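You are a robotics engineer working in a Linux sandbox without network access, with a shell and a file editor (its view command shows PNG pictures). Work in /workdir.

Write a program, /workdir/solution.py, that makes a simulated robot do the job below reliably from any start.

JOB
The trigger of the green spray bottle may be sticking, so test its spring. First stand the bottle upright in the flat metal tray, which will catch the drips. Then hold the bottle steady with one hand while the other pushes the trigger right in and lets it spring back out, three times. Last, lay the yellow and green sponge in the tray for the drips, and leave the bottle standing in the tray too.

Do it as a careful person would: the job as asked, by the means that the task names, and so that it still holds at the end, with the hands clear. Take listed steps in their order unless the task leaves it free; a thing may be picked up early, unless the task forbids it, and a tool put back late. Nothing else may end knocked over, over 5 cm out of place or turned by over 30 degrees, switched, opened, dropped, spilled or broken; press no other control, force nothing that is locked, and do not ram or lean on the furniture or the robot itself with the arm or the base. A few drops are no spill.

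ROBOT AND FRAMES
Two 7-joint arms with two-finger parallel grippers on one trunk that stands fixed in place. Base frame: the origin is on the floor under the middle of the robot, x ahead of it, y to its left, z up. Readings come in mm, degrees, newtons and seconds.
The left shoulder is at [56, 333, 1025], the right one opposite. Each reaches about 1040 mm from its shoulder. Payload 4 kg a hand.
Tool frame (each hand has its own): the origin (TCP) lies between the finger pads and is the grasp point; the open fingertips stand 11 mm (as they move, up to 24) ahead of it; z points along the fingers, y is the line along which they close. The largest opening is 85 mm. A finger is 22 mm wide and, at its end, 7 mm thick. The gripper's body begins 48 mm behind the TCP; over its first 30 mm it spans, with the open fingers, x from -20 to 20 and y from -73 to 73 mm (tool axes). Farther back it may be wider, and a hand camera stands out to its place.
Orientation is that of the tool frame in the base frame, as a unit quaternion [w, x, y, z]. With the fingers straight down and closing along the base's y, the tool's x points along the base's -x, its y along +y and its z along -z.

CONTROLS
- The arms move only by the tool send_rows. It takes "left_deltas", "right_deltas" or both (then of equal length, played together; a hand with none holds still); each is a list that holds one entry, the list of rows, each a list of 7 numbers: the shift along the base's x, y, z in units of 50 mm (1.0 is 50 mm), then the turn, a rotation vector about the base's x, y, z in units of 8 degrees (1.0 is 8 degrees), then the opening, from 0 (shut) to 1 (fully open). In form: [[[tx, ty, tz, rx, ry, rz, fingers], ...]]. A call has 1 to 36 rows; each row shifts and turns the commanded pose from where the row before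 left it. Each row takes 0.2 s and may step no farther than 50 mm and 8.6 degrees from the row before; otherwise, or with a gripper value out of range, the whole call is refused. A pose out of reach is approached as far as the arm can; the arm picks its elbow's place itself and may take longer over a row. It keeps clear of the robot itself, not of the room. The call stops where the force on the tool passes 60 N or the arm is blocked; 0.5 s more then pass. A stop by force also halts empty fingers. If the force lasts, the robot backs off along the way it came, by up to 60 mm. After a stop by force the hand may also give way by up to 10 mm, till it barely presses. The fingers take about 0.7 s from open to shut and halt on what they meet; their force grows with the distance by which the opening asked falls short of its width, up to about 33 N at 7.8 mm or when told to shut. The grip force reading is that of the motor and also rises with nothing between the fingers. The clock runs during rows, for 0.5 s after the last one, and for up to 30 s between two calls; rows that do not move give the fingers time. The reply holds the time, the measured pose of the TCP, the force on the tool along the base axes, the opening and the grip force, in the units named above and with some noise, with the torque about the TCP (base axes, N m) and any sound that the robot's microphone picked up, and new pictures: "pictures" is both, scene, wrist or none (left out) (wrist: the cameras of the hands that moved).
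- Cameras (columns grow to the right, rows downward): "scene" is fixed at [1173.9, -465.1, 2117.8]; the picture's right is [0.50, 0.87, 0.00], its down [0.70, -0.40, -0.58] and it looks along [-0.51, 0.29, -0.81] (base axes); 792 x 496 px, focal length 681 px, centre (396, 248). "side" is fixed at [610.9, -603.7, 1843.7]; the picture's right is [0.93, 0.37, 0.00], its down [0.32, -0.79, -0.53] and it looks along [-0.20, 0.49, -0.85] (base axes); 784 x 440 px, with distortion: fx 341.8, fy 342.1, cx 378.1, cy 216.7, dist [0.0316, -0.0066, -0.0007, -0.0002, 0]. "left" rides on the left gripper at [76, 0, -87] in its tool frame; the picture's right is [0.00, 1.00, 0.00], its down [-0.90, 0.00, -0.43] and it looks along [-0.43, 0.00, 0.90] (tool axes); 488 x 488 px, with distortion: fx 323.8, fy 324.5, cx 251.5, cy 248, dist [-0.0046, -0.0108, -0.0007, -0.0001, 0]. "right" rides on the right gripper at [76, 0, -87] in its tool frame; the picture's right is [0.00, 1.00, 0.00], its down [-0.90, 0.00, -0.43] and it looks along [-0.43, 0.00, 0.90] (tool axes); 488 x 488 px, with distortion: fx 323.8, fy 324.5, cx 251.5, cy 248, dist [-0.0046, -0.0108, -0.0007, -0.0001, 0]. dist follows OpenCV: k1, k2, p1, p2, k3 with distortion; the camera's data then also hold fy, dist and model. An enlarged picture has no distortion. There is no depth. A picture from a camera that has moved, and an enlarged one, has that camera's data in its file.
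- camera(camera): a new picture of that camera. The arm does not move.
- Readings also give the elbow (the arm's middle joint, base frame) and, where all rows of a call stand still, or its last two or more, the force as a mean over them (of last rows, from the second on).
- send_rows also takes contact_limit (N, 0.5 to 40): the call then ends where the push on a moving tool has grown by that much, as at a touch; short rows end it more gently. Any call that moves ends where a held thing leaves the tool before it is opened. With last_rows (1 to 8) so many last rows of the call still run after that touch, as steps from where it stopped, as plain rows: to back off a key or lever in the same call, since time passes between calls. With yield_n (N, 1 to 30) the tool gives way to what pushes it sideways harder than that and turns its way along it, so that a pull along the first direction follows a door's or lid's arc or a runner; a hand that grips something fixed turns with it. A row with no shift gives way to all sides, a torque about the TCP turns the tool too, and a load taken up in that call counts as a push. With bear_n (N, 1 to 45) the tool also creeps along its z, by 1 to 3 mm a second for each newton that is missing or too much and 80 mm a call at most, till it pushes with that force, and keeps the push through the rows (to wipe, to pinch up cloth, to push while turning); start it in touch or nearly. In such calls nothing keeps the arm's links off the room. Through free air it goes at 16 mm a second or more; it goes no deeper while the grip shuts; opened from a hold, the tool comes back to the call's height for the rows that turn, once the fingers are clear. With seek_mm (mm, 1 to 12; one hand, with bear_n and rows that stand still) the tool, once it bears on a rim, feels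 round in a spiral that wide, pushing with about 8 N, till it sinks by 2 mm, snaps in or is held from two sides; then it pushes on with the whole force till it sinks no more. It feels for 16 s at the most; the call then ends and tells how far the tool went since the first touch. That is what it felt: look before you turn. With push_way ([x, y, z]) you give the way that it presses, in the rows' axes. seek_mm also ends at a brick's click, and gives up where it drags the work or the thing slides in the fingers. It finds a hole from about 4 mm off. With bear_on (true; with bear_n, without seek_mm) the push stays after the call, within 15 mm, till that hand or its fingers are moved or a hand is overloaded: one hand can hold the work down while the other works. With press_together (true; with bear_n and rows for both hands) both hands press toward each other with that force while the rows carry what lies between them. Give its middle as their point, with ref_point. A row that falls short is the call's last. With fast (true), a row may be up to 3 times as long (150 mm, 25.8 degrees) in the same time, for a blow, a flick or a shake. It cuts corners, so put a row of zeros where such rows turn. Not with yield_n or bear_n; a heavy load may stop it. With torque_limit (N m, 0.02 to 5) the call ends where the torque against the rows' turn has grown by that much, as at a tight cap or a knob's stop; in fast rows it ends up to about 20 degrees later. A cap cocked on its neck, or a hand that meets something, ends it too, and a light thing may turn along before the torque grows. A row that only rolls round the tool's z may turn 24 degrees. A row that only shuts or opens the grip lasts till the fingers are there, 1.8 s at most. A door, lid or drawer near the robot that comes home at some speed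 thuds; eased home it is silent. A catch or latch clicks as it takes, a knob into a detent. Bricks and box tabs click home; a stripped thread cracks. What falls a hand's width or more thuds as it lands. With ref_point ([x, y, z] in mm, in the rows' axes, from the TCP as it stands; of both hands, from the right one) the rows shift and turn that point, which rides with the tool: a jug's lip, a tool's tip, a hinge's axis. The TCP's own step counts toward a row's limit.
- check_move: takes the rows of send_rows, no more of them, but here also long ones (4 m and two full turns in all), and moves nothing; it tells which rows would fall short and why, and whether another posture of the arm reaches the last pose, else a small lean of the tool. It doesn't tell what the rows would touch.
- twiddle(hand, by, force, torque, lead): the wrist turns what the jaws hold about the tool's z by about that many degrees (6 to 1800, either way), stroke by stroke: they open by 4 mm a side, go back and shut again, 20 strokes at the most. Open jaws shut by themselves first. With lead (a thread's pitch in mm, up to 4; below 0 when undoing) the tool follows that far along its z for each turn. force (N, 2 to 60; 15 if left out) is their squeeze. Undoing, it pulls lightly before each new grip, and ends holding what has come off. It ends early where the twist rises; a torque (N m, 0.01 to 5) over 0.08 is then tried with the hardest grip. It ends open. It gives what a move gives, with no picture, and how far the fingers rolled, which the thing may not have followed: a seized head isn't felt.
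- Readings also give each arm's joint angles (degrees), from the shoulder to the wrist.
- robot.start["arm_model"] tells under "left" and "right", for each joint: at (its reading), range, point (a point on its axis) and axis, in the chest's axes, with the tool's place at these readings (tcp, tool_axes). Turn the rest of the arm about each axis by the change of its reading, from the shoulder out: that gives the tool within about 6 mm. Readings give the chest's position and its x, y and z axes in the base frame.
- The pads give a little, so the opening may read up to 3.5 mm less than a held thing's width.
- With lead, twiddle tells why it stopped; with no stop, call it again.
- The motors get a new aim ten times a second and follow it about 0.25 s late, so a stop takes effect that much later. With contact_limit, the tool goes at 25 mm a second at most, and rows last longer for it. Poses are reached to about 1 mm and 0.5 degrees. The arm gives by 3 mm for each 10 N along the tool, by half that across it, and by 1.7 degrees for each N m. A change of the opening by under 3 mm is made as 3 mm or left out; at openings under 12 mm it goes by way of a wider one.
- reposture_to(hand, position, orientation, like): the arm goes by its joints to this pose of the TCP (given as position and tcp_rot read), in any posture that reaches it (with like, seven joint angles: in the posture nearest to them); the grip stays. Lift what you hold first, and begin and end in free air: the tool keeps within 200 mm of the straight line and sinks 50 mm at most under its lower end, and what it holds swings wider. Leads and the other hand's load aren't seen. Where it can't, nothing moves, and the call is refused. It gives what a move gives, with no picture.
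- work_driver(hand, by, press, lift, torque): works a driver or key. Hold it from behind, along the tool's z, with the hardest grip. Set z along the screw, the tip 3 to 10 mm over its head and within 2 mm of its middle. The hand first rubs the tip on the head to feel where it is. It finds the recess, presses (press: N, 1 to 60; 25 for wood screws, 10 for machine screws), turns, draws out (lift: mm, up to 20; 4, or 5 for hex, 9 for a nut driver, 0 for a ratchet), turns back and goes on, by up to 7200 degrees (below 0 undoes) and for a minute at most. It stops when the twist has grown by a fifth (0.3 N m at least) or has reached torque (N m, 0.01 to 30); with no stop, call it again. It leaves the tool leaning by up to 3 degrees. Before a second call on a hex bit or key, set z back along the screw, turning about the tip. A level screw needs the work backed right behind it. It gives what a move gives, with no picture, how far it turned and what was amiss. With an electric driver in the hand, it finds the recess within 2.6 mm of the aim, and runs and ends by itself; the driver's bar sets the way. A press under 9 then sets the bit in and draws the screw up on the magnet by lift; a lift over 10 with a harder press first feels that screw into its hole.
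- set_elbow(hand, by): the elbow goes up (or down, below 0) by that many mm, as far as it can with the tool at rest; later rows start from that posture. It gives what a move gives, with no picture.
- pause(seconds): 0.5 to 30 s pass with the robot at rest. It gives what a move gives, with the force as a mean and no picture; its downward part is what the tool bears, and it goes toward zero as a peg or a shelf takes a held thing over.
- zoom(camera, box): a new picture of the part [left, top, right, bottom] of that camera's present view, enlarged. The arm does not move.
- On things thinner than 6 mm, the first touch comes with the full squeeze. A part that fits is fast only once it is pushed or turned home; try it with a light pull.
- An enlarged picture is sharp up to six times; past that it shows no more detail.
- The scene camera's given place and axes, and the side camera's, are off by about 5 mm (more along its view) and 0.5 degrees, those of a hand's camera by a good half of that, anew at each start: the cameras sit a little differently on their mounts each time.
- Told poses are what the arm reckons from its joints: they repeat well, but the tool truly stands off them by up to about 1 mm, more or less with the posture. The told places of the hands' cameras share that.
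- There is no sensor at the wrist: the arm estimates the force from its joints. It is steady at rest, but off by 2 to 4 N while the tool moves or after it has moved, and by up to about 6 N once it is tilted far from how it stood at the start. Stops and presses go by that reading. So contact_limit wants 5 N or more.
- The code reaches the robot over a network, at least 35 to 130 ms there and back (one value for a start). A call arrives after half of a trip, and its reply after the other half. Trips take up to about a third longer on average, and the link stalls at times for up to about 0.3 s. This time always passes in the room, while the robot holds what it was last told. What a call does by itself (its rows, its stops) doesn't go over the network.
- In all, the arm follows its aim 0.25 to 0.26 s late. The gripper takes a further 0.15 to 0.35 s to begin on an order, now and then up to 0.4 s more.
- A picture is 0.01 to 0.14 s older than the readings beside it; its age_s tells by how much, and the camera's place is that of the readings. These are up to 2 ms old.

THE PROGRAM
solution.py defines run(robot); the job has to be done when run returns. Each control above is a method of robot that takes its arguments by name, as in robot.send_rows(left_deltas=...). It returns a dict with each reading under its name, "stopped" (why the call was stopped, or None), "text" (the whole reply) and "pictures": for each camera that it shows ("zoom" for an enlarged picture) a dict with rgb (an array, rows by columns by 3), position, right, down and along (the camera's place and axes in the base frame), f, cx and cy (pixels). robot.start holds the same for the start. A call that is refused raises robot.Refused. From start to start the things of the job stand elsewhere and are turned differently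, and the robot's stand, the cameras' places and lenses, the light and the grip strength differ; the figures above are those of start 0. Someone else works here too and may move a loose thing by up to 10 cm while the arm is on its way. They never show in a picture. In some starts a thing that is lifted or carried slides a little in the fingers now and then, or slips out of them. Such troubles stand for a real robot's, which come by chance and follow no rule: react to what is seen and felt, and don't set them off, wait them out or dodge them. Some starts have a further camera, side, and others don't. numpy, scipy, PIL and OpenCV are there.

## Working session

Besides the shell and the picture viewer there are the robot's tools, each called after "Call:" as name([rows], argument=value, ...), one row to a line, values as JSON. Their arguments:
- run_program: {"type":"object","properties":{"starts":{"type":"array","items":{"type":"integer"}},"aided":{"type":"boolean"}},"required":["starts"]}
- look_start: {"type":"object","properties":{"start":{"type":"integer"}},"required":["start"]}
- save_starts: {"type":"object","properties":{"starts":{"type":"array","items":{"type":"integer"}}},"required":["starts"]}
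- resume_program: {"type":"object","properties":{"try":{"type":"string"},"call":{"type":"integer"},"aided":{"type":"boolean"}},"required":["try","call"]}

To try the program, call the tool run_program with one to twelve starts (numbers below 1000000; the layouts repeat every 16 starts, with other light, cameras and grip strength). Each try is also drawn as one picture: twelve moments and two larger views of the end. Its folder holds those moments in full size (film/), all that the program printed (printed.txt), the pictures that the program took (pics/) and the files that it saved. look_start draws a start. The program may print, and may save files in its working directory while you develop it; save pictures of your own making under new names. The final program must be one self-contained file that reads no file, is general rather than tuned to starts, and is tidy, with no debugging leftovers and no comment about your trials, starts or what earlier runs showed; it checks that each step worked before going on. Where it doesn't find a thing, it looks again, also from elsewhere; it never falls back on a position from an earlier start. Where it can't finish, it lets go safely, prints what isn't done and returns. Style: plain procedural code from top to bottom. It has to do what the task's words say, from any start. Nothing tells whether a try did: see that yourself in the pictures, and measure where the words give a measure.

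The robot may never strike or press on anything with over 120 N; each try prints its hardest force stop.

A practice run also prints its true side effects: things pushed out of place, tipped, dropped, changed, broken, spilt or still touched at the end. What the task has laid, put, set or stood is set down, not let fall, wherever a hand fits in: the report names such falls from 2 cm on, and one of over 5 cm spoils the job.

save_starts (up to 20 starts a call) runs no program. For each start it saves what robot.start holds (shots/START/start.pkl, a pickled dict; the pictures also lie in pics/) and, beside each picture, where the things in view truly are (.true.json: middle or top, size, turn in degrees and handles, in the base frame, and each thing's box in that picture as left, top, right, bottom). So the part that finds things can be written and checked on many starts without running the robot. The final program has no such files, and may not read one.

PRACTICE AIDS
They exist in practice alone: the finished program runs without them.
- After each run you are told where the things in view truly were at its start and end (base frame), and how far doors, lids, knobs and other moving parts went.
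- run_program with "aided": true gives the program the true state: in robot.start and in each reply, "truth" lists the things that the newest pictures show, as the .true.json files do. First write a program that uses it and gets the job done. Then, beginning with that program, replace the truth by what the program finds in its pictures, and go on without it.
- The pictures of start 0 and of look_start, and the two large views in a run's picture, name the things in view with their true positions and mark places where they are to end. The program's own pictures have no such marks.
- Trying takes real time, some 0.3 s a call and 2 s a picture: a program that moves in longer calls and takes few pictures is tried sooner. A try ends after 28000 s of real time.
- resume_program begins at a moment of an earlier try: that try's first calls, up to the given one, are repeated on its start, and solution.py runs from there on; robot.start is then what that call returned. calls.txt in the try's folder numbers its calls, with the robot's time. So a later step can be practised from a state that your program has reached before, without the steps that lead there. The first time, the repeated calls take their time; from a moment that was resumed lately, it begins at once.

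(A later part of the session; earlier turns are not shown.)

```bash
cd /workdir && cat dev/main.py dev/logwrap.py
```

```text
TRAY_FLOOR = 4.0
GRIP_HEIGHT = 210.0
LIFT = 38.0
SHOULDERS = {"left": np.array([56.0, 333.0]), "right": np.array([56.0, -333.0])}
SIDE = {"left": 1.0, "right": -1.0}
UP = np.array([0.0, 0.0, 1.0])


def wrap(degrees, period=360.0):
    return (degrees + period / 2) % period - period / 2


def bearing(vector):
    return math.degrees(math.atan2(vector[1], vector[0]))


def rotvec(matrix):
    return Rotation.from_matrix(matrix).as_rotvec(degrees=True)


def hand_axes(yaw, pitch=0.0, roll=0.0):
    return turn("z", yaw) @ turn("x", roll) @ turn("y", -pitch) @ np.diag([1.0, -1.0, -1.0])


def hand_pose(rig, hand):
    w, x, y, z = rig["now"][hand + "_tcp_rot"]
    return np.array(rig["now"][hand + "_position"], float), Rotation.from_quat([x, y, z, w]).as_matrix()


def row(shift, spin, opening):
    return [float(v) for v in (*(np.asarray(shift) / 50), *(np.asarray(spin) / 8), opening)]


def path(start, end, opening, long_way, step, swing):
    x, y, z, w = Rotation.from_matrix(end[1] @ start[1].T).as_quat()
    yaw = wrap(2 * math.degrees(math.atan2(z, w)))
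    if long_way:
        yaw -= math.copysign(360, yaw)
    lean = rotvec(turn("z", -yaw) @ end[1] @ start[1].T)
    shift = end[0] - start[0]
    n = max(1, math.ceil(np.linalg.norm(shift) / step), math.ceil((abs(yaw) + np.linalg.norm(lean)) / swing))
    stages = [turn("z", yaw * i / n) @ Rotation.from_rotvec(lean * i / n, degrees=True).as_matrix() for i in range(n + 1)]
    return [row(shift / n, rotvec(b @ a.T), opening) for a, b in zip(stages, stages[1:])]


def in_reach(rig, hand, rows):
    try:
        return "fall short" not in rig["robot"].check_move(**{hand + "_deltas": [rows]})["text"]
    except rig["robot"].Refused:
        return False


def route(rig, hand, poses):
    """For each leg through these poses, whether the wrist has to turn the long way round; None if out of reach."""
    start, rows, ways = rig["aim"][hand], [], []
    for end in poses:
        far_turn = np.linalg.norm(rotvec(end[1] @ start[1].T)) > 40
        for long_way in (False, True)[:1 + far_turn]:
            leg = path(start, end, rig["opening"][hand], long_way, 250, 40)
            if in_reach(rig, hand, rows + leg):
                break
        else:
            return None
        start, rows, ways = end, rows + leg, ways + [long_way]
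    return ways


def move(rig, hand, pose, long_way=False, step=40.0, swing=8.0, **options):
    rows = path(rig["aim"][hand], pose, rig["opening"][hand], long_way, step, swing)
    for i in range(0, len(rows), 36):
        rig["now"] = rig["robot"].send_rows(**{hand + "_deltas": [rows[i:i + 36]]}, **options)
        if rig["now"]["stopped"]:
            break
    position, axes = hand_pose(rig, hand)
    arrived = not rig["now"]["stopped"] and np.linalg.norm(position - pose[0]) < 5 and np.linalg.norm(rotvec(axes @ pose[1].T)) < 3
    rig["aim"][hand] = pose if arrived else (position, axes)
    return arrived


def shift(rig, hand, by, **options):
    position, axes = rig["aim"][hand]
    return move(rig, hand, (position + by, axes), **options)


def travel(rig, hand, pose):
    ways = route(rig, hand, [pose])
    if ways and move(rig, hand, pose, ways[0]):
        return True
    x, y, z, w = Rotation.from_matrix(pose[1]).as_quat()
    try:
        rig["now"] = rig["robot"].reposture_to(hand=hand, position=pose[0].tolist(), orientation=[float(v) for v in (w, x, y, z)])
    except rig["robot"].Refused:
        return False
    rig["aim"][hand] = hand_pose(rig, hand)
    return np.linalg.norm(rig["aim"][hand][0] - pose[0]) < 5


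def set_jaws(rig, hand, width):
    rig["opening"][hand] = width / 85
    rig["now"] = rig["robot"].send_rows(**{hand + "_deltas": [[row(np.zeros(3), np.zeros(3), width / 85)]]})
    return rig["now"][hand + "_grip_width"]


def look(rig, camera):
    return make_view(rig["robot"].camera(camera=camera)["pictures"][camera])


def rise(rig, hand, height):
    position, axes = rig["aim"][hand]
    if position[2] < BENCH + height:
        inward = np.append(SHOULDERS[hand] - position[:2], 0)
        for back in (0.0, 0.08, 0.2):
            pose = (position + UP * (BENCH + height - position[2]) + back * inward, axes)
            if route(rig, hand, [pose]):
                break
        move(rig, hand, pose)


def look_over(rig, hand, point, standoff=170.0):
    outward = point[:2] - SHOULDERS[hand]
    distance = np.linalg.norm(outward)
    radius = np.clip(distance - standoff, 300, 540)
    pitch = 17 + math.degrees(math.atan2(distance - radius - 30, 480))
    rise(rig, hand, 270)
    travel(rig, hand, (np.append(SHOULDERS[hand] + outward * radius / distance, BENCH + 400), hand_axes(bearing(outward), pitch)))
    return look(rig, hand)


def search(rig, hand, finder, least, hint):
    spots = [] if hint is None else [hint]
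    spots += [np.array([x, SIDE[hand] * y]) for x, y in ((600, 400), (600, 80), (560, 680), (780, 300))]
    for spot in spots:
        pose, score = finder(look_over(rig, hand, spot))
        if score > least:
            return pose
    return None


def from_fixed_cameras(views, finder):
    pose, score = max((finder(view) for view in views), key=lambda f: f[1])
    return pose if score > 0.6 else None


def head_grips(hand, bottle):
    outward = bearing(bottle[:2] - SHOULDERS[hand])
    yaws = sorted((bottle[3], bottle[3] + 180), key=lambda yaw: abs(wrap(yaw - outward)))
    for roll in (0, 6, -6):
        for pitch in (0, 20, 38, -20, -38):
            for yaw in yaws:
                yield yaw - bottle[3], pitch, roll


def head_pose(bottle, grip):
    return bottle[:3] + UP * GRIP_HEIGHT, hand_axes(bottle[3] + grip[0], grip[1], grip[2])


def backed(pose, by):
    return pose[0] - by * pose[1][:, 2], pose[1]


def raised(pose, by):
    return pose[0] + by * UP, pose[1]


def refit_bottle(view, bottle):
    pose, score = fit(view, BOTTLE, bottle, [4, 4, 0, 4, 0, 0, 0])
    if score < 0.7:
        pose, score = max((pose, score), find_bottle(view), key=lambda f: f[1])
    return pose if score > 0.55 else None


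def offset(a, b):
    return np.linalg.norm(a[:2] - b[:2]) + 0.7 * abs(wrap(a[3] - b[3]))


def take_head(rig, hand, bottle, goal=None):
    """Close the hand on the bottle's head; give the bottle's pose and the grip, or None."""
    for _ in range(4):
        for grip in head_grips(hand, bottle):
            held = head_pose(bottle, grip)
            poses = [backed(held, 58), held]
            if goal is not None:
                poses += [raised(held, LIFT), raised(head_pose(goal, grip), LIFT), head_pose(goal, grip)]
            ways = route(rig, hand, poses)
            if ways:
                break
        else:
            return None
        if not move(rig, hand, poses[0], ways[0]):
            return None
        seen = refit_bottle(look(rig, hand), bottle)
        if seen is None:
            return None
        moved, bottle = offset(seen, bottle), seen
        if moved > 20:
            continue
        held = head_pose(bottle, grip)
        move(rig, hand, backed(held, 50))
        if move(rig, hand, held, step=10, contact_limit=8):
            seen = refit_bottle(look(rig, hand), bottle)
            if seen is not None and offset(seen, bottle) < 12:
                if 20 < set_jaws(rig, hand, 0) < 28:
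                    return bottle, grip
                set_jaws(rig, hand, 85)
        move(rig, hand, backed(held, 58))
    return None


def let_go(rig, hand):
    set_jaws(rig, hand, 85)
    move(rig, hand, backed(rig["aim"][hand], 58), step=20)


def holds_head(rig, hand):
    return 18 < rig["now"][hand + "_grip_width"] < 30


def tray_spot(tray, side_offset):
    axes = turn("z", tray[1])[:2, :2]
    local = np.clip(axes.T @ [-10.0, side_offset], -TRAY_HALF + 85, TRAY_HALF - 85)
    return tray[0] + axes @ local


def in_tray(tray, point, margin):
    return bool(np.all(np.abs(turn("z", -tray[1])[:2, :2] @ (point[:2] - tray[0])) < TRAY_HALF - 18 - margin))


def see_tray(rig, hand):
    middle, yaw, support = find_tray([look(rig, hand)], rig["tray"][0], 150)
    if support > 0.2:
        rig["tray"] = middle, yaw
    return support > 0.2


def locate_tray(rig, hand, hint):
    for spot in (hint, np.array([560.0, 0.0]), np.array([560.0, -220.0]), np.array([560.0, 220.0])):
        middle, yaw, support = find_tray([look_over(rig, hand, spot, 230)], spot, 250)
        if support > 0.2:
            rig["tray"] = middle, yaw
            return True
    return False


def bottle_goal(rig, hand):
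    return np.array([*tray_spot(rig["tray"], 90 * SIDE[hand]), BENCH + TRAY_FLOOR, -90 * SIDE[hand], 0, 0, 0])


def carry_bottle(rig, hand, other, grip):
    if not shift(rig, hand, UP * LIFT, step=12) or not holds_head(rig, hand):
        return False
    for _ in range(3):
        see_tray(rig, other)
        above = raised(head_pose(bottle_goal(rig, hand), grip), LIFT - TRAY_FLOOR)
        if np.linalg.norm(above[0] - rig["aim"][hand][0]) < 20:
            return True
        ways = route(rig, hand, [above])
        if not ways or not move(rig, hand, above, ways[0], step=20, swing=7) or not holds_head(rig, hand):
            return False
    return False


def stand_bottle(rig, hand, other, bottle):
    for _ in range(5):
        bottle = search(rig, hand, find_bottle, 0.6, bottle)
        if bottle is None:
            return None
        see_tray(rig, other)
        taken = take_head(rig, hand, bottle, bottle_goal(rig, hand))
        if taken is None:
            continue
        carried = carry_bottle(rig, hand, other, taken[1])
        if holds_head(rig, hand):
            shift(rig, hand, -UP * (LIFT + 6), step=4, contact_limit=7)
        bottle = np.array([*rig["aim"][hand][0][:2], *bottle_goal(rig, hand)[2:]])
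        let_go(rig, hand)
        seen = refit_bottle(look(rig, hand), bottle) if carried else None
        if seen is not None and see_tray(rig, other) and in_tray(rig["tray"], seen, 42):
            return seen
    return None


def press_trigger(rig, holder, pusher, way):
    home = hand_pose(rig, holder)[0]
    start = hand_pose(rig, pusher)[0]
    unloaded = np.array(rig["now"][pusher + "_ft_force"])
    still = np.zeros(3)
    pushed = braced = drift = 0.0
    touch, closed, right_in = None, [], False

    def both(push, brace):
        return {pusher + "_deltas": [[row(way * p, still, 0) for p in push]], holder + "_deltas": [[row(-way * b, still, 0) for b in brace]]}

    for step in [22.0] + [2.5] * 30:
        brace = drift if touch is not None else 0.0
        rig["now"] = rig["robot"].send_rows(**both([step], [brace]))
        pushed, braced = pushed + step, braced + brace
        drift = (hand_pose(rig, holder)[0] - home) @ way
        closed.append((hand_pose(rig, pusher)[0] - start) @ way - drift)
        force = (unloaded - rig["now"][pusher + "_ft_force"]) @ way
        print("  press", round(pushed, 1), round(braced, 1), round(drift, 1), round(closed[-1], 1), round(force, 1), rig["now"][holder + "_ft_force"], rig["now"][holder + "_torque"])
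        if touch is None and drift > 0.7:
            touch = closed[-1]
        right_in = touch is not None and closed[-1] - touch > 9 and closed[-1] - closed[-3] < 1.5
        if right_in or force > 45 or closed[-1] > 55 or rig["now"]["stopped"]:
            break
    rig["now"] = rig["robot"].send_rows(**both([28 - pushed, -28], [-braced, 0]))
    return right_in


def trigger_change(before, after, window):
    (left, top), (right, bottom) = window
    template = before[ORANGE][top:bottom, left:right]
    around = after[ORANGE][max(top - 12, 0):bottom + 12, max(left - 12, 0):right + 12]
    return cv2.matchTemplate(around, template, cv2.TM_SQDIFF).min() / max(template.sum(), 1)


def test_trigger(rig, holder, pusher, bottle):
    taken = take_head(rig, holder, bottle)
    if taken is None:
        return 0
    bottle = taken[0]
    way = -axes_of(bottle)[:, 0]
    camera_side = np.cross(way, UP) * SIDE[holder]
    ready = (bottle[:3] + UP * 164 - way * (46 + 24 + 30), np.column_stack([camera_side, np.cross(way, camera_side), way]))
    set_jaws(rig, pusher, 0)
    away = raised(backed(ready, 90), 30)
    if not travel(rig, pusher, away) or not move(rig, pusher, ready, step=25):
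        return 0
    before = look(rig, pusher)
    pixels = project(before, np.vstack([points for colour, points in placed(BOTTLE, bottle) if colour == ORANGE]))
    window = np.clip([pixels.min(axis=0) - 12, pixels.max(axis=0) + 12], 0, None).astype(int)
    count = 0
    for _ in range(3):
        count += press_trigger(rig, holder, pusher, way)
        print("change", trigger_change(before, look(rig, pusher), window))
    move(rig, pusher, away)
    let_go(rig, holder)
    return count


def sponge_grips(hand, sponge):
    outward = bearing(sponge[:2] - SHOULDERS[hand])
    yaw = outward + wrap(sponge[3] - outward, 180)
    for pitch, roll in ((20, 0), (38, 0), (30, 12), (30, -12), (0, 0), (50, 0), (30, 24), (30, -24)):
        yield yaw - sponge[3], pitch, roll


def sponge_pose(sponge, grip):
    axes = hand_axes(sponge[3] + grip[0], grip[1], grip[2])
    return sponge[:3] + UP * (8 + 0.5 * abs(grip[2])) - 6 * axes[:, 2], axes


def refit_sponge(view, sponge):
    pose, score = fit(view, SPONGE, sponge, [4, 4, 0, 4, 0, 0, 0])
    if score < 0.7:
        pose, score = max((pose, score), find_sponge(view), key=lambda f: f[1])
    if score > 0.6:
        pose[3] = sponge[3] + wrap(pose[3] - sponge[3], 180)
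        return pose
    return None


def take_sponge(rig, hand, sponge):
    for _ in range(4):
        for grip in sponge_grips(hand, sponge):
            held = sponge_pose(sponge, grip)
            ways = route(rig, hand, [backed(held, 140), backed(held, 55), held])
            if ways:
                break
        else:
            return None
        if rig["aim"][hand][0][2] > BENCH + 160 and not move(rig, hand, backed(held, 140), ways[0]):
            return None
        seen = refit_sponge(look(rig, hand), sponge)
        if seen is not None and offset(seen, sponge) < 20:
            sponge = seen
            move(rig, hand, backed(sponge_pose(sponge, grip), 55))
            seen = refit_sponge(look(rig, hand), sponge)
        if seen is None:
            return None
        moved, sponge = offset(seen, sponge), seen
        held = sponge_pose(sponge, grip)
        if moved < 20:
            move(rig, hand, backed(held, 50))
            if move(rig, hand, held, step=10, contact_limit=7):
                set_jaws(rig, hand, 44)
                return sponge, grip
        move(rig, hand, backed(held, 140))
    return None


def lay_sponge(rig, hand, other, sponge):
    for _ in range(5):
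        set_jaws(rig, hand, 80)
        sponge = search(rig, hand, find_sponge, 0.65, sponge)
        if sponge is None:
            return False
        if in_tray(rig["tray"], sponge, 45):
            return True
        taken = take_sponge(rig, hand, sponge)
        if taken is None:
            continue
        grip = taken[1]
        shift(rig, hand, UP * LIFT, step=12)
        look(rig, hand)
        see_tray(rig, other)
        sponge = np.array([*tray_spot(rig["tray"], 65 * SIDE[hand]), BENCH + TRAY_FLOOR + 16, -grip[0], 0, 0, 0])
        down = sponge_pose(sponge, grip)
        ways = route(rig, hand, [raised(down, LIFT - TRAY_FLOOR)])
        move(rig, hand, raised(down, LIFT - TRAY_FLOOR), ways[0], step=20, swing=7)
        look(rig, hand)
        move(rig, hand, down, step=5, contact_limit=7)
        set_jaws(rig, hand, 80)
        move(rig, hand, backed(rig["aim"][hand], 100), step=20)
    return False


def run(robot):
    rig = {"robot": robot, "now": robot.start, "opening": {"left": 1.0, "right": 1.0}}
    rig["aim"] = {hand: hand_pose(rig, hand) for hand in SIDE}
    views = [make_view(robot.start["pictures"][camera]) for camera in ("scene", "side") if camera in robot.start["pictures"]]
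    bottle, sponge = from_fixed_cameras(views, find_bottle), from_fixed_cameras(views, find_sponge)
    holder, pusher = "left", "right"
    for hand in SIDE:
        rise(rig, hand, 330)
    look_over(rig, holder, bottle)
    locate_tray(rig, pusher, find_tray(views)[0])
    bottle = stand_bottle(rig, holder, pusher, bottle)
    print("stood", bottle)
    if bottle is None:
        return
    print("presses", test_trigger(rig, holder, pusher, bottle))
    look_over(rig, holder, rig["tray"][0], 250)
    print("sponge", lay_sponge(rig, pusher, holder, sponge))


import json, sys
_run = run
np.set_printoptions(precision=1, suppress=True, linewidth=200)
_T = {}
def _truth(r):
    for t in r.get("truth") or []:
        _T[t["name"]] = t
    return {t["name"]: t for t in r.get("truth") or []}
def _short(t):
    out = []
    b = t.get("small spray bottle")
    if b:
        a = b["yaw"] + 180
        p = np.array(b["centre"]) - 8.5 * turn("z", a)[:, 0]
        out.append(f"B({p[0]:.0f},{p[1]:.0f},{b['foot_top_z'][0]:.0f} {wrap(a):.0f} t{b['tilt']})")
    if "small spray bottle trigger" in t: out.append(f"g{t['small spray bottle trigger']['now']}")
    if "drying tray" in t: out.append(f"T({t['drying tray']['centre'][0]:.0f},{t['drying tray']['centre'][1]:.0f} {t['drying tray']['yaw']:.0f})")
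    if "sponge" in t: out.append("S({:.0f},{:.0f},{:.0f})".format(*t["sponge"]["centre"]))
    return " ".join(out)
class _Log:
    def __init__(s, robot):
        s.r = robot; s.start = robot.start; s.Refused = robot.Refused; s.n = 0; s.log = []
    def __getattr__(s, name):
        def call(**kw):
            f = sys._getframe(1); chain = []
            while f and len(chain) < 3: chain.append(f.f_code.co_name); f = f.f_back
            try:
                r = getattr(s.r, name)(**kw)
            except s.r.Refused as e:
                print("REFUSED", name, chain, e); raise
            s.n += 1
            t = _truth(r)
            if name == "check_move":
                if "fall short" in r["text"]: print("   check:", r["text"][:130])
            elif name in ("camera", "zoom"):
                print(f"#{s.n} {name} {kw.get('camera')} {'<'.join(chain[1:])} {_short(t)}")
            elif chain[0] != "press_trigger":
                h = kw.get("hand") or ("left" if "left_deltas" in kw else "right")
                extra = [l for l in r["text"].split("\n") if not l.startswith(("time", "left_", "right_", "chest", "left joints", "right joints"))]
                print(f"#{s.n} t{r['time']} {'<'.join(chain)} {h[0]} {np.round(r[h + '_position']).astype(int).tolist()} w{r[h + '_grip_width']} g{r[h + '_grasp_force']} F{r[h + '_ft_force']} q{np.round(r[h + '_joint angles']).astype(int).tolist()} {_short(t)} {' '.join(extra)[:150]}")
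            else:
                print("   ", _short(t), end="")
            return r
        return call
def _spy(name):
    f = globals()[name]
    def g(*a, **k):
        out = f(*a, **k)
        if sys._getframe(1).f_code.co_name not in ("best_fit", "<genexpr>", "<listcomp>") or name != "fit":
            print("   ", name, out)
        return out
    globals()[name] = g
for _n in ("fit", "find_bottle", "find_sponge", "find_tray"): _spy(_n)
def run(robot):
    print("start", _short(_truth(robot.start)))
    _run(_Log(robot))
    print("END")
```

```bash
cd /workdir && ls runs; cat runs/008_start0/printed.txt | cut -c1-220
```

```text
002_start0
003_start0
004_start0
005_start0
008_start0
start B(587,464,860 176 t0) g-0.0 T(544,80 -90) S(556,-467,876)
    find_bottle (array([589. , 458.9, 860. , 177.1,   0. ,   0. ,   0. ]), 0.829975997197472)
    find_bottle (array([584.7, 447.8, 860. , 176.1,   0. ,   0. ,   0. ]), 0.787164032224956)
    find_sponge (array([ 562.2, -472.3,  876. ,   31.1,    0. ,    0. ,    0. ]), 0.8813788072364177)
    find_sponge (array([ 555.1, -470.6,  876. ,   31.6,    0. ,    0. ,    0. ]), 0.8070336136574306)
#2 t1.8 move<rise<run l [374, 269, 1190] w85.1 g0.2 F[0.0, 1.4, 0.9] q[-53, 25, -101, 77, 25, 106, 138] B(587,464,860 176 t0) g-0.0 T(544,80 -90) S(556,-467,876) 
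#4 t3.0 move<rise<run r [373, -46, 1190] w85.1 g0.1 F[0.4, 0.2, -0.2] q[39, 16, -4, 61, 1, 103, 137] B(587,464,860 176 t0) g-0.0 T(544,80 -90) S(556,-467,876) 
   check: left hand would fall short: row 2, 3, 4, 5, 6 (row 2: joint 6, 7 at its end (1 is at the shoulder); short by 21.0 mm and 20.0 degr
#7 t9.4 move<travel<look_over l [422, 420, 1260] w85.1 g0.1 F[-0.5, -0.5, 0.7] q[-108, -29, -41, 87, -45, 91, 43] B(587,464,860 176 t0) g-0.0 T(544,80 -90) S(556,-467,876) 
#8 camera left look_over<run B(587,464,860 176 t0) g-0.0 T(544,80 -90) S(556,-467,876)
    find_tray (array([542.5,  70. ]), np.float64(90.0), 0.40039926767349243)
#10 t15.4 move<travel<look_over r [366, -76, 1259] w85.1 g0.1 F[-0.1, 0.6, 0.5] q[29, -15, -6, 93, -5, 62, 4] B(587,464,860 176 t0) g-0.0 T(544,80 -90) S(556,-467,876) 
#11 camera right look_over<locate_tray B(587,464,860 176 t0) g-0.0 T(544,80 -90) S(556,-467,876)
    find_tray (array([542.5,  77.5]), np.float64(90.0), 0.3717913031578064)
#13 t16.5 move<travel<look_over l [422, 419, 1260] w85.1 g0.0 F[0.6, 0.6, 0.1] q[-108, -29, -41, 87, -44, 91, 43] B(587,464,860 176 t0) g-0.0 T(544,80 -90) S(556,-467,876) 
#14 camera left look_over<search B(587,464,860 176 t0) g-0.0 T(544,80 -90) S(556,-467,876)
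    find_bottle (array([589.5, 465.3, 860. , 176. ,   0. ,   0. ,   0. ]), 0.8658145803570465)
#15 camera right see_tray<stand_bottle B(587,464,860 176 t0) g-0.0 T(544,80 -90) S(556,-467,876)
    find_tray (array([542.5,  77.5]), np.float64(90.0), 0.3779910206794739)
#21 t19.2 move<take_head<stand_bottle l [587, 466, 1128] w85.1 g0.0 F[-0.2, -0.3, 1.4] q[-174, -46, -104, 42, -50, 114, 44] B(587,464,860 176 t0) g-0.0 T(544,80 -90) S(556,-467,876) 
#22 camera left take_head<stand_bottle B(587,464,860 176 t0) g-0.0 T(544,80 -90) S(556,-467,876)
    fit (array([590.5, 465.1, 860. , 175.7,   0. ,   0. ,   0. ]), 0.8665885512215055)
#23 t20.1 move<take_head<stand_bottle l [589, 466, 1119] w85.1 g0.0 F[-1.3, 0.8, 0.4] q[-173, -46, -103, 44, -50, 113, 44] B(587,464,860 176 t0) g-0.0 T(544,80 -90) S(556,-467,876) 
#24 t22.7 move<take_head<stand_bottle l [590, 465, 1069] w85.1 g0.0 F[-0.9, 1.9, 1.8] q[-169, -48, -103, 55, -48, 104, 48] B(587,464,860 176 t0) g-0.0 T(544,80 -90) S(556,-467,876) 
#25 camera left take_head<stand_bottle B(587,464,860 176 t0) g-0.0 T(544,80 -90) S(556,-467,876)
    fit (array([590.8, 465. , 860. , 175.7,   0. ,   0. ,   0. ]), 0.9039744769252843)
#26 t24.5 set_jaws<take_head<stand_bottle l [589, 465, 1069] w24.0 g32.8 F[0.7, -1.2, 1.5] q[-169, -48, -103, 54, -48, 105, 48] B(587,464,860 176 t0) g-0.0 T(544,80 -90) S(556,-467,876) 
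#27 t25.9 move<shift<carry_bottle l [589, 465, 1106] w24.0 g32.4 F[0.1, -0.6, -5.3] q[-172, -46, -104, 47, -48, 110, 46] B(587,463,863 176 t1) g-0.0 T(544,80 -90) S(556,-467,876) 
#28 camera right see_tray<carry_bottle B(587,463,863 176 t1) g-0.0 T(544,80 -90) S(556,-467,876)
    find_tray (array([542.5,  77.5]), np.float64(90.0), 0.3744829297065735)
#30 t27.5 move<carry_bottle<stand_bottle l [573, 379, 1107] w0.0 g19.5 F[0.6, -0.7, 0.3] q[-157, -46, -95, 56, -49, 110, 16] B(579,409,860 -167 t1) g-0.0 T(544,80 -90) S(556,-467,876) stopped in row 5 (left hand): the he
#31 t29.2 set_jaws<let_go<stand_bottle l [573, 379, 1108] w85.1 g0.2 F[1.4, -1.1, 0.2] q[-157, -46, -95, 56, -49, 110, 16] B(579,408,860 -168 t1) g-0.0 T(544,80 -90) S(556,-467,876) 
#32 t30.4 move<let_go<stand_bottle l [573, 379, 1166] w85.1 g0.1 F[0.2, 0.0, 0.5] q[-163, -42, -100, 42, -49, 118, 9] B(579,407,860 -168 t0) g-0.0 T(544,80 -90) S(556,-467,876) 
#34 t32.5 move<travel<look_over l [404, 365, 1260] w85.1 g0.1 F[1.7, 0.7, -1.0] q[-86, -27, -33, 90, -39, 88, 40] B(579,407,860 -168 t0) g-0.0 T(544,80 -90) S(556,-467,876) 
#35 camera left look_over<search B(579,407,860 -168 t0) g-0.0 T(544,80 -90) S(556,-467,876)
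    find_bottle (array([582.1, 407.6, 860. , 191.6,   0. ,   0. ,   0. ]), 0.841659525710411)
#36 camera right see_tray<stand_bottle B(579,407,860 -168 t0) g-0.0 T(544,80 -90) S(556,-467,876)
    find_tray (array([542.5,  77.5]), np.float64(90.0), 0.38521111011505127)
#42 t36.4 move<take_head<stand_bottle l [583, 407, 1128] w85.1 g0.0 F[1.0, -1.3, 0.5] q[-29, 40, -58, 47, 34, 106, -22] B(579,407,860 -168 t0) g-0.0 T(544,80 -90) S(556,-467,876) 
#43 camera left take_head<stand_bottle B(579,407,860 -168 t0) g-0.0 T(544,80 -90) S(556,-467,876)
    fit (array([582.5, 408.6, 860. , 192.8,   0. ,   0. ,   0. ]), 0.8868102532344678)
#44 t37.3 move<take_head<stand_bottle l [583, 409, 1120] w85.1 g0.2 F[0.2, 0.7, 1.4] q[-30, 40, -57, 49, 34, 104, -24] B(579,407,860 -168 t0) g-0.0 T(544,80 -90) S(556,-467,876) 
#45 t39.9 move<take_head<stand_bottle l [583, 409, 1070] w85.1 g0.0 F[0.3, 1.6, 1.7] q[-33, 40, -57, 59, 33, 95, -26] B(579,407,860 -168 t0) g-0.0 T(544,80 -90) S(556,-467,876) 
#46 camera left take_head<stand_bottle B(579,407,860 -168 t0) g-0.0 T(544,80 -90) S(556,-467,876)
    fit (array([582.7, 408.4, 860. , 192.3,   0. ,   0. ,   0. ]), 0.9210374180448014)
#47 t41.7 set_jaws<take_head<stand_bottle l [583, 408, 1070] w24.0 g33.0 F[0.5, 1.2, 1.6] q[-33, 40, -57, 59, 33, 95, -26] B(579,407,860 -168 t0) g-0.0 T(544,80 -90) S(556,-467,876) 
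#48 t43.2 move<shift<carry_bottle l [583, 408, 1108] w0.0 g24.2 F[0.1, -0.7, 0.0] q[-31, 40, -57, 52, 33, 102, -24] B(582,416,860 -168 t1) g-0.0 T(544,80 -90) S(556,-467,876) stopped in row 4 (left hand): the held thing 
#49 t44.7 set_jaws<let_go<stand_bottle l [583, 408, 1108] w85.1 g0.0 F[0.0, 0.1, 0.3] q[-31, 40, -57, 52, 33, 102, -24] B(582,414,860 -168 t0) g-0.0 T(544,80 -90) S(556,-467,876) 
#50 t45.9 move<let_go<stand_bottle l [583, 408, 1166] w85.1 g0.0 F[-0.1, 0.3, -0.1] q[-25, 40, -55, 37, 34, 113, -20] B(582,414,860 -168 t0) g-0.0 T(544,80 -90) S(556,-467,876) 
#52 t48.4 move<travel<look_over l [414, 385, 1260] w85.1 g0.0 F[0.3, -0.4, -0.7] q[-70, -21, -32, 88, -27, 79, 28] B(582,414,860 -168 t0) g-0.0 T(544,80 -90) S(556,-467,876) 
#53 camera left look_over<search B(582,414,860 -168 t0) g-0.0 T(544,80 -90) S(556,-467,876)
    find_bottle (array([585.4, 415. , 860. , 191.5,   0. ,   0. ,   0. ]), 0.8307212102119148)
#54 camera right see_tray<stand_bottle B(582,414,860 -168 t0) g-0.0 T(544,80 -90) S(556,-467,876)
    find_tray (array([542.5,  77.5]), np.float64(90.0), 0.37889233231544495)
#60 t52.1 move<take_head<stand_bottle l [585, 415, 1129] w85.1 g0.1 F[0.5, -0.6, 0.2] q[-28, 39, -51, 46, 30, 105, -19] B(582,414,860 -168 t0) g-0.0 T(544,80 -90) S(556,-467,876) 
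#61 camera left take_head<stand_bottle B(582,414,860 -168 t0) g-0.0 T(544,80 -90) S(556,-467,876)
    fit (array([584.8, 416.4, 860. , 192.2,   0. ,   0. ,   0. ]), 0.8776690191038455)
#62 t53.7 move<take_head<stand_bottle l [585, 416, 1120] w85.1 g0.1 F[0.0, 0.3, 0.5] q[-29, 39, -51, 48, 30, 103, -20] B(582,414,860 -168 t0) g-0.0 T(544,80 -90) S(556,-467,876) 
#63 t56.2 move<take_head<stand_bottle l [585, 416, 1069] w85.1 g0.1 F[1.2, 0.4, 0.7] q[-32, 39, -50, 59, 29, 94, -22] B(582,414,860 -168 t0) g-0.0 T(544,80 -90) S(556,-467,876) 
#64 camera left take_head<stand_bottle B(582,414,860 -168 t0) g-0.0 T(544,80 -90) S(556,-467,876)
    fit (array([585.7, 416.2, 860. , 192.7,   0. ,   0. ,   0. ]), 0.9106813330456782)
#65 t58.6 set_jaws<take_head<stand_bottle l [585, 416, 1070] w24.0 g32.7 F[0.5, -0.7, 1.2] q[-32, 39, -50, 59, 29, 94, -22] B(582,415,860 -168 t0) g-0.0 T(544,80 -90) S(556,-467,876) 
#66 t59.9 move<shift<carry_bottle l [585, 416, 1108] w24.0 g32.9 F[-0.3, 1.2, -5.5] q[-29, 38, -49, 51, 28, 100, -20] B(582,415,898 -168 t0) g-0.0 T(544,80 -90) S(556,-467,876) 
#67 camera right see_tray<carry_bottle B(582,415,898 -168 t0) g-0.0 T(544,80 -90) S(556,-467,876)
    find_tray (array([542.5,  77.5]), np.float64(90.0), 0.3814034163951874)
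#69 t63.3 move<carry_bottle<stand_bottle l [533, 168, 1108] w24.0 g32.3 F[0.3, 0.2, -5.4] q[2, 30, -34, 60, 16, 94, -120] B(533,164,898 -90 t0) g-0.0 T(544,80 -90) S(556,-467,876) 
#70 camera right see_tray<carry_bottle B(533,164,898 -90 t0) g-0.0 T(544,80 -90) S(556,-467,876)
    find_tray (array([542.5,  77.5]), np.float64(90.0), 0.3323397934436798)
#71 t66.2 move<shift<stand_bottle l [533, 168, 1074] w24.0 g32.7 F[0.7, -0.4, -4.4] q[0, 30, -35, 66, 17, 89, -122] B(533,166,864 -90 t0) g-0.0 T(544,80 -90) S(556,-467,876) stopped in row 11 (left hand): the force on th
#72 t67.8 set_jaws<let_go<stand_bottle l [534, 168, 1074] w85.1 g0.1 F[0.7, 0.5, 1.2] q[0, 30, -35, 66, 17, 89, -121] B(534,166,864 -90 t0) g-0.0 T(544,80 -90) S(556,-467,876) 
#73 t68.9 move<let_go<stand_bottle l [534, 167, 1132] w85.1 g0.1 F[-0.2, -0.3, -0.4] q[2, 30, -34, 55, 16, 99, -120] B(534,166,864 -90 t0) g-0.0 T(544,80 -90) S(556,-467,876) 
#74 camera left stand_bottle<run B(534,166,864 -90 t0) g-0.0 T(544,80 -90) S(556,-467,876)
    fit (array([532.6, 168.2, 864. , -90. ,   0. ,   0. ,   0. ]), 0.88038589182017)
#75 camera right see_tray<stand_bottle B(534,166,864 -90 t0) g-0.0 T(544,80 -90) S(556,-467,876)
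    find_tray (array([542.5,  77.5]), np.float64(90.0), 0.34090086817741394)
stood [532.6 168.2 864.  -90.    0.    0.    0. ]
   check: left hand would fall short: row 3, 4, 5 (row 3: joint 6, 7 at its end (1 is at the shoulder); short by 2.0 mm and 4.0 degrees; ano
#79 t74.5 move<take_head<test_trigger l [533, 168, 1132] w85.1 g0.2 F[0.9, 0.5, -0.2] q[-9, 41, -73, 54, 41, 107, 45] B(534,166,864 -90 t0) g-0.0 T(544,80 -90) S(556,-467,876) 
#80 camera left take_head<test_trigger B(534,166,864 -90 t0) g-0.0 T(544,80 -90) S(556,-467,876)
    fit (array([536. , 162.8, 864. , -90.5,   0. ,   0. ,   0. ]), 0.7434208611307341)
#81 t75.4 move<take_head<test_trigger l [536, 162, 1124] w85.1 g0.1 F[1.1, 0.7, 0.1] q[-9, 42, -74, 55, 42, 106, 44] B(534,166,864 -90 t0) g-0.0 T(544,80 -90) S(556,-467,876) 
#82 t77.9 move<take_head<test_trigger l [536, 162, 1074] w85.1 g0.1 F[0.7, 0.1, 0.7] q[-12, 43, -74, 64, 42, 98, 42] B(534,166,864 -90 t0) g-0.0 T(544,80 -90) S(556,-467,876) 
#83 camera left take_head<test_trigger B(534,166,864 -90 t0) g-0.0 T(544,80 -90) S(556,-467,876)
    fit (array([537.2, 163.1, 864. , -91.8,   0. ,   0. ,   0. ]), 0.8979720738337905)
#84 t79.8 set_jaws<take_head<test_trigger l [536, 162, 1074] w24.0 g32.9 F[-0.7, -0.4, 1.5] q[-12, 43, -74, 64, 42, 98, 42] B(535,166,864 -90 t1) g-0.0 T(544,80 -90) S(556,-467,876) 
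#85 t81.3 set_jaws<test_trigger<run r [366, -76, 1259] w0.0 g23.9 F[0.4, 0.2, 0.4] q[29, -15, -6, 93, -5, 62, 4] B(535,166,864 -90 t1) g-0.0 T(544,80 -90) S(556,-467,876) 
#87 t84.3 move<travel<test_trigger r [536, -27, 1058] w0.0 g24.4 F[1.9, 0.9, 2.6] q[9, 46, 15, 102, -95, 100, 57] B(535,166,864 -90 t1) g-0.0 T(544,80 -90) S(556,-467,876) 
#88 t85.7 move<test_trigger<run r [536, 63, 1027] w0.0 g23.7 F[2.0, 0.4, 3.0] q[17, 50, 12, 100, -104, 92, 59] B(535,166,864 -90 t1) g-0.0 T(544,80 -90) S(556,-467,876) 
#89 camera right test_trigger<run B(535,166,864 -90 t1) g-0.0 T(544,80 -90) S(556,-467,876)
    B(535,166,864 -90 t1) g-0.0 T(544,80 -90) S(556,-467,876)  press 22.0 0.0 -0.2 21.7 0.8 [-1.3, 0.9, 1.3] [-0.19, -0.02, 0.0]
    B(535,166,864 -90 t1) g-0.0 T(544,80 -90) S(556,-467,876)  press 24.5 0.0 0.0 24.5 1.4 [-1.3, 0.8, 1.4] [-0.18, -0.01, 0.01]
    B(535,166,864 -90 t1) g-0.0 T(544,80 -90) S(556,-467,876)  press 27.0 0.0 0.0 26.6 1.6 [-1.4, 0.9, 1.4] [-0.17, -0.03, 0.01]
    B(535,166,864 -90 t1) g-0.0 T(544,80 -90) S(556,-467,876)  press 29.5 0.0 0.0 29.2 1.4 [-1.4, 0.8, 1.3] [-0.17, -0.03, 0.0]
    B(535,166,864 -90 t1) g-0.0 T(544,80 -90) S(556,-467,876)  press 32.0 0.0 0.0 31.7 1.1 [-1.3, 0.8, 1.3] [-0.16, -0.02, 0.01]
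    B(535,166,864 -90 t1) g-0.0 T(544,80 -90) S(556,-467,876)  press 34.5 0.0 0.3 32.6 3.4 [-1.0, 1.5, 0.5] [-0.14, 0.03, -0.02]
    B(535,166,864 -90 t1) g-0.0 T(544,80 -90) S(556,-467,876)  press 37.0 0.0 1.5 32.4 6.1 [0.0, 3.7, 1.5] [-0.23, 0.13, -0.01]
    B(536,166,864 -90 t1) g2.1 T(544,80 -90) S(556,-467,876)  press 39.5 1.5 1.1 34.1 7.1 [-0.7, 6.2, 2.9] [-0.19, 0.25, -0.03]
    B(536,166,864 -90 t1) g5.5 T(544,80 -90) S(556,-467,876)  press 42.0 2.6 0.6 36.5 8.1 [-1.1, 7.7, 1.6] [-0.19, 0.27, -0.05]
    B(536,166,864 -90 t1) g8.6 T(544,80 -90) S(556,-467,876)  press 44.5 3.2 0.6 38.9 9.0 [-1.1, 7.3, 2.9] [0.07, 0.15, -0.03]
    B(536,166,864 -90 t1) g10.8 T(544,80 -90) S(556,-467,876)  press 47.0 3.8 0.8 40.1 9.5 [-1.2, 7.8, 3.1] [0.03, 0.14, -0.03]
    B(537,166,864 -90 t1) g14.0 T(544,80 -90) S(556,-467,876)  press 49.5 4.7 0.7 42.5 10.6 [-1.4, 8.8, 2.3] [0.05, 0.05, -0.07]
    B(536,166,864 -90 t1) g17.0 T(544,80 -90) S(556,-467,876)  press 52.0 5.4 0.3 44.7 11.9 [-1.0, 9.9, 1.9] [0.06, 0.09, -0.08]
    B(537,166,864 -90 t1) g19.6 T(544,80 -90) S(556,-467,876)  press 54.5 5.7 0.7 46.2 12.7 [-0.6, 9.9, 2.5] [0.08, 0.08, -0.07]
    B(537,168,864 -90 t1) g20.0 T(544,80 -90) S(556,-467,876)  press 57.0 6.4 1.4 46.8 15.3 [-0.9, 13.3, 2.0] [-0.03, -0.1, -0.1]
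    B(538,168,863 -90 t1) g20.0 T(544,80 -90) S(556,-467,876)  press 59.5 7.8 1.8 47.3 17.9 [-0.7, 16.7, 3.2] [0.0, -0.2, -0.07]
    B(537,164,864 -91 t0) g-0.0 T(544,80 -90) S(556,-467,876)#107 camera right test_trigger<run B(537,164,864 -91 t0) g-0.0 T(544,80 -90) S(556,-467,876)
change 0.026791945
    B(537,164,864 -91 t0) g-0.0 T(544,80 -90) S(556,-467,876)  press 22.0 0.0 -0.1 21.8 0.4 [1.1, -0.1, 0.6] [-0.1, -0.09, -0.09]
    B(537,164,864 -91 t0) g-0.0 T(544,80 -90) S(556,-467,876)  press 24.5 0.0 0.0 24.3 0.6 [1.0, -0.3, 0.5] [-0.1, -0.11, -0.09]
    B(537,164,864 -91 t0) g-0.0 T(544,80 -90) S(556,-467,876)  press 27.0 0.0 0.0 26.4 0.9 [1.0, -0.2, 0.5] [-0.11, -0.1, -0.1]
    B(537,164,864 -91 t0) g-0.0 T(544,80 -90) S(556,-467,876)  press 29.5 0.0 0.1 28.9 0.4 [1.0, -0.4, 0.7] [-0.08, -0.1, -0.1]
    B(537,164,864 -91 t0) g-0.0 T(544,80 -90) S(556,-467,876)  press 32.0 0.0 0.1 31.4 0.8 [1.0, -0.3, 0.5] [-0.09, -0.09, -0.1]
    B(537,165,864 -91 t0) g-0.0 T(544,80 -90) S(556,-467,876)  press 34.5 0.0 1.2 31.4 3.0 [1.0, 1.4, 0.9] [-0.05, -0.07, -0.12]
    B(537,166,864 -90 t0) g-0.0 T(544,80 -90) S(556,-467,876)  press 37.0 1.2 1.6 31.6 6.1 [1.6, 3.0, 1.0] [-0.03, -0.05, -0.06]
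    B(537,166,864 -90 t0) g3.1 T(544,80 -90) S(556,-467,876)  press 39.5 2.8 0.9 34.2 7.4 [0.5, 5.5, 0.6] [-0.1, -0.13, -0.08]
    B(537,166,864 -90 t0) g6.7 T(544,80 -90) S(556,-467,876)  press 42.0 3.7 0.8 36.3 8.7 [0.3, 6.6, 1.1] [-0.05, -0.19, -0.08]
    B(537,166,864 -90 t1) g9.2 T(544,80 -90) S(556,-467,876)  press 44.5 4.5 0.4 38.4 9.3 [-0.1, 7.9, 1.2] [-0.06, 0.01, -0.11]
    B(537,166,864 -90 t1) g12.2 T(544,80 -90) S(556,-467,876)  press 47.0 4.9 0.3 40.3 10.2 [0.1, 8.5, 0.8] [-0.06, -0.1, -0.09]
    B(537,166,864 -90 t0) g14.6 T(544,80 -90) S(556,-467,876)  press 49.5 5.2 0.8 42.0 11.0 [0.6, 9.3, 1.0] [-0.04, -0.08, -0.09]
    B(537,166,864 -90 t1) g17.4 T(544,80 -90) S(556,-467,876)  press 52.0 6.0 0.3 44.4 11.8 [0.1, 9.7, 0.8] [0.07, -0.07, -0.1]
    B(538,166,864 -90 t1) g20.0 T(544,80 -90) S(556,-467,876)  press 54.5 6.3 0.9 45.9 13.0 [0.2, 10.6, 1.7] [0.03, -0.11, -0.12]
    B(538,166,864 -90 t1) g20.0 T(544,80 -90) S(556,-467,876)  press 57.0 7.3 1.6 46.2 15.4 [0.8, 13.7, 0.7] [-0.07, -0.01, -0.15]
    B(539,168,864 -90 t1) g20.0 T(544,80 -90) S(556,-467,876)  press 59.5 8.9 1.6 46.5 18.7 [1.9, 16.6, 2.1] [0.17, 0.08, -0.1]
    B(537,164,864 -91 t0) g-0.0 T(544,80 -90) S(556,-467,876)#125 camera right test_trigger<run B(537,164,864 -91 t0) g-0.0 T(544,80 -90) S(556,-467,876)
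change 0.01846578
    B(536,164,864 -91 t0) g-0.0 T(544,80 -90) S(556,-467,876)  press 22.0 0.0 -0.1 22.3 1.1 [0.8, -0.1, -0.3] [0.05, -0.21, -0.04]
    B(536,164,864 -91 t0) g-0.0 T(544,80 -90) S(556,-467,876)  press 24.5 0.0 0.1 24.3 0.8 [1.1, -0.1, -0.3] [0.02, -0.19, -0.04]
    B(536,164,864 -91 t0) g-0.0 T(544,80 -90) S(556,-467,876)  press 27.0 0.0 0.1 26.7 0.7 [1.1, 0.0, -0.3] [0.01, -0.18, -0.03]
    B(536,164,864 -91 t0) g-0.0 T(544,80 -90) S(556,-467,876)  press 29.5 0.0 0.1 29.7 0.9 [1.1, 0.0, -0.2] [0.0, -0.18, -0.03]
    B(536,164,864 -91 t0) g-0.0 T(544,80 -90) S(556,-467,876)  press 32.0 0.0 0.1 32.0 0.8 [1.1, -0.1, -0.2] [0.04, -0.17, -0.04]
    B(537,164,864 -91 t0) g-0.0 T(544,80 -90) S(556,-467,876)  press 34.5 0.0 0.8 32.2 3.6 [1.1, 0.6, -0.2] [0.0, -0.02, -0.06]
    B(537,166,864 -90 t0) g-0.0 T(544,80 -90) S(556,-467,876)  press 37.0 0.8 1.6 32.7 6.2 [1.8, 4.7, 0.9] [-0.24, 0.03, -0.05]
    B(537,166,864 -90 t0) g2.4 T(544,80 -90) S(556,-467,876)  press 39.5 2.4 1.3 34.1 8.0 [2.1, 5.9, -0.4] [-0.09, 0.13, -0.07]
    B(537,166,864 -90 t0) g5.9 T(544,80 -90) S(556,-467,876)  press 42.0 3.7 1.3 36.6 9.3 [1.4, 7.9, 0.1] [-0.07, -0.06, -0.03]
    B(537,166,864 -90 t0) g8.6 T(544,80 -90) S(556,-467,876)  press 44.5 5.0 0.6 38.8 9.9 [1.4, 8.3, 0.3] [0.13, 0.12, -0.02]
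    B(537,166,864 -90 t0) g12.2 T(544,80 -90) S(556,-467,876)  press 47.0 5.6 0.5 41.2 10.7 [0.8, 9.5, 0.6] [0.16, 0.03, -0.02]
    B(537,166,864 -90 t1) g14.8 T(544,80 -90) S(556,-467,876)  press 49.5 6.1 0.4 43.0 11.3 [0.7, 9.3, 1.2] [0.18, -0.01, -0.03]
    B(537,166,864 -90 t1) g16.9 T(544,80 -90) S(556,-467,876)  press 52.0 6.6 0.5 44.5 11.9 [0.2, 9.8, 1.4] [0.15, -0.03, -0.05]
    B(538,166,864 -90 t1) g20.0 T(544,80 -90) S(556,-467,876)  press 54.5 7.1 0.3 46.5 13.0 [1.7, 11.6, 1.6] [0.09, 0.07, -0.04]
    B(538,166,864 -90 t1) g20.0 T(544,80 -90) S(556,-467,876)  press 57.0 7.4 1.5 46.8 15.4 [2.0, 13.3, 0.8] [0.13, 0.04, 0.0]
    B(539,168,864 -90 t1) g20.0 T(544,80 -90) S(556,-467,876)  press 59.5 8.9 2.3 46.9 18.8 [2.8, 16.1, 0.6] [0.3, 0.08, -0.05]
    B(537,164,864 -91 t0) g-0.0 T(544,80 -90) S(556,-467,876)#143 camera right test_trigger<run B(537,164,864 -91 t0) g-0.0 T(544,80 -90) S(556,-467,876)
change 0.030381603
#144 t126.3 move<test_trigger<run r [534, -28, 1058] w0.0 g23.5 F[2.4, 0.8, 3.5] q[9, 46, 16, 102, -95, 100, 57] B(536,164,864 -91 t0) g-0.0 T(544,80 -90) S(556,-467,876) 
#145 t127.9 set_jaws<let_go<test_trigger l [537, 163, 1073] w84.8 g0.0 F[0.5, -0.5, 0.8] q[-12, 44, -74, 64, 42, 98, 42] B(536,164,864 -91 t0) g-0.0 T(544,80 -90) S(556,-467,876) 
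#146 t129.1 move<let_go<test_trigger l [537, 162, 1132] w84.8 g0.0 F[0.4, -0.9, -0.4] q[-8, 41, -73, 53, 41, 107, 46] B(536,164,864 -91 t0) g-0.0 T(544,80 -90) S(556,-467,876) 
presses 3
#148 t132.5 move<travel<look_over l [322, 194, 1259] w84.8 g0.0 F[0.5, 0.3, -1.2] q[-110, 32, -164, 101, 26, 72, -25] B(536,164,864 -91 t0) g-0.0 T(544,80 -90) S(556,-467,876) 
#149 camera left look_over<run B(536,164,864 -91 t0) g-0.0 T(544,80 -90) S(556,-467,876)
#150 t134.3 set_jaws<lay_sponge<run r [534, -27, 1057] w80.0 g0.2 F[2.1, 0.7, 3.8] q[9, 46, 16, 102, -95, 100, 57] B(536,164,864 -91 t0) g-0.0 T(544,80 -90) S(556,-467,876) 
#152 t135.4 move<rise<look_over r [534, -27, 1130] w80.0 g0.0 F[2.5, 1.1, 3.3] q[9, 38, 15, 100, -95, 98, 47] B(536,164,864 -91 t0) g-0.0 T(544,80 -90) S(556,-467,876) 
#154 t139.9 move<travel<look_over r [397, -427, 1259] w80.0 g0.1 F[-1.7, 0.3, 0.4] q[-4, -17, 7, 90, 4, 73, -3] B(536,164,864 -91 t0) g-0.0 T(544,80 -90) S(556,-467,876) 
#155 camera right look_over<search B(536,164,864 -91 t0) g-0.0 T(544,80 -90) S(556,-467,876)
    find_sponge (array([ 555.2, -467.7,  876. ,   30.4,    0. ,    0. ,    0. ]), 0.9094936614472109)
#159 t142.5 move<take_sponge<lay_sponge r [510, -492, 1019] w80.0 g0.0 F[0.8, 0.6, -0.6] q[-7, 19, 33, 95, -32, 65, 82] B(536,164,864 -91 t0) g-0.0 T(544,80 -90) S(556,-467,876) 
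#160 camera right take_sponge<lay_sponge B(536,164,864 -91 t0) g-0.0 T(544,80 -90) S(556,-467,876)
    fit (array([ 556.3, -468.5,  876. ,   30.7,    0. ,    0. ,    0. ]), 0.9193326560923146)
#161 t143.7 move<take_sponge<lay_sponge r [538, -479, 940] w80.0 g0.1 F[-0.9, 0.0, 1.1] q[-8, 26, 29, 100, -39, 54, 86] B(536,164,864 -91 t0) g-0.0 T(544,80 -90) S(556,-467,876) 
#162 camera right take_sponge<lay_sponge B(536,164,864 -91 t0) g-0.0 T(544,80 -90) S(556,-467,876)
    fit (array([ 556.1, -467.9,  876. ,   29.5,    0. ,    0. ,    0. ]), 0.9258042674861084)
#163 t144.6 move<take_sponge<lay_sponge r [538, -477, 935] w80.0 g0.1 F[-0.6, -0.4, 0.7] q[-8, 26, 29, 101, -39, 52, 86] B(536,164,864 -91 t0) g-0.0 T(544,80 -90) S(556,-467,876) 
#164 t147.1 move<take_sponge<lay_sponge r [553, -468, 888] w80.0 g0.1 F[-0.2, 0.8, 0.7] q[-8, 31, 25, 103, -44, 46, 89] B(536,164,864 -91 t0) g-0.0 T(544,80 -90) S(556,-467,876) 
#165 t148.4 set_jaws<take_sponge<lay_sponge r [553, -469, 890] w46.1 g7.4 F[-0.5, 1.0, 3.3] q[-8, 31, 25, 103, -44, 46, 89] B(536,164,864 -91 t0) g-0.0 T(544,80 -90) S(557,-466,876) 
#166 t149.8 move<shift<lay_sponge r [553, -468, 927] w45.4 g6.6 F[0.8, -0.3, 0.1] q[-7, 28, 27, 100, -40, 51, 84] B(536,164,864 -91 t0) g-0.0 T(544,80 -90) S(557,-465,909) 
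#167 camera right lay_sponge<run B(536,164,864 -91 t0) g-0.0 T(544,80 -90) S(557,-465,909)
#168 camera left see_tray<lay_sponge B(536,164,864 -91 t0) g-0.0 T(544,80 -90) S(557,-465,909)
    find_tray (array([547.5,  77.5]), np.float64(90.0), 0.33301842212677)
#170 t155.7 move<lay_sponge<run r [534, 14, 926] w45.4 g6.7 F[-0.3, -0.5, 0.3] q[72, 40, 50, 88, -25, 48, -20] B(536,164,864 -91 t0) g-0.0 T(544,80 -90) S(538,14,908) 
#171 camera right lay_sponge<run B(536,164,864 -91 t0) g-0.0 T(544,80 -90) S(538,14,908)
#172 t157.7 move<lay_sponge<run r [534, 15, 895] w46.1 g7.6 F[-1.0, -0.3, 4.5] q[71, 42, 47, 91, -27, 43, -19] B(536,164,864 -91 t0) g-0.0 T(544,80 -90) S(538,14,880) 
#173 t159.9 set_jaws<lay_sponge<run r [533, 14, 895] w80.0 g0.1 F[-0.2, -0.1, -0.1] q[71, 42, 47, 91, -27, 43, -19] B(536,164,864 -91 t0) g-0.0 T(544,80 -90) S(537,14,880) 
#174 t161.7 move<lay_sponge<run r [499, 14, 987] w80.0 g0.1 F[-1.4, 1.0, -0.6] q[78, 33, 53, 88, -19, 54, -25] B(536,164,864 -91 t0) g-0.0 T(544,80 -90) S(537,14,880) 
#175 t162.6 set_jaws<lay_sponge<run r [499, 14, 986] w80.0 g0.2 F[-1.3, 0.9, -0.5] q[78, 33, 53, 88, -19, 54, -25] B(536,164,864 -91 t0) g-0.0 T(544,80 -90) S(537,14,880) 
#177 t164.1 move<rise<look_over r [498, 14, 1129] w80.0 g0.1 F[0.0, 0.3, -0.2] q[77, 28, 56, 67, -15, 77, -27] B(536,164,864 -91 t0) g-0.0 T(544,80 -90) S(537,14,880) 
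#179 t166.1 move<travel<look_over r [396, -85, 1259] w80.0 g0.1 F[-0.1, 0.1, -0.5] q[101, -16, 44, 85, 22, 74, -19] B(536,164,864 -91 t0) g-0.0 T(544,80 -90) S(537,14,880) 
#180 camera right look_over<search B(536,164,864 -91 t0) g-0.0 T(544,80 -90) S(537,14,880)
    find_sponge (array([537.9,  13.3, 876. ,   0.7,   0. ,   0. ,   0. ]), 0.893918716415615)
sponge True
END
```

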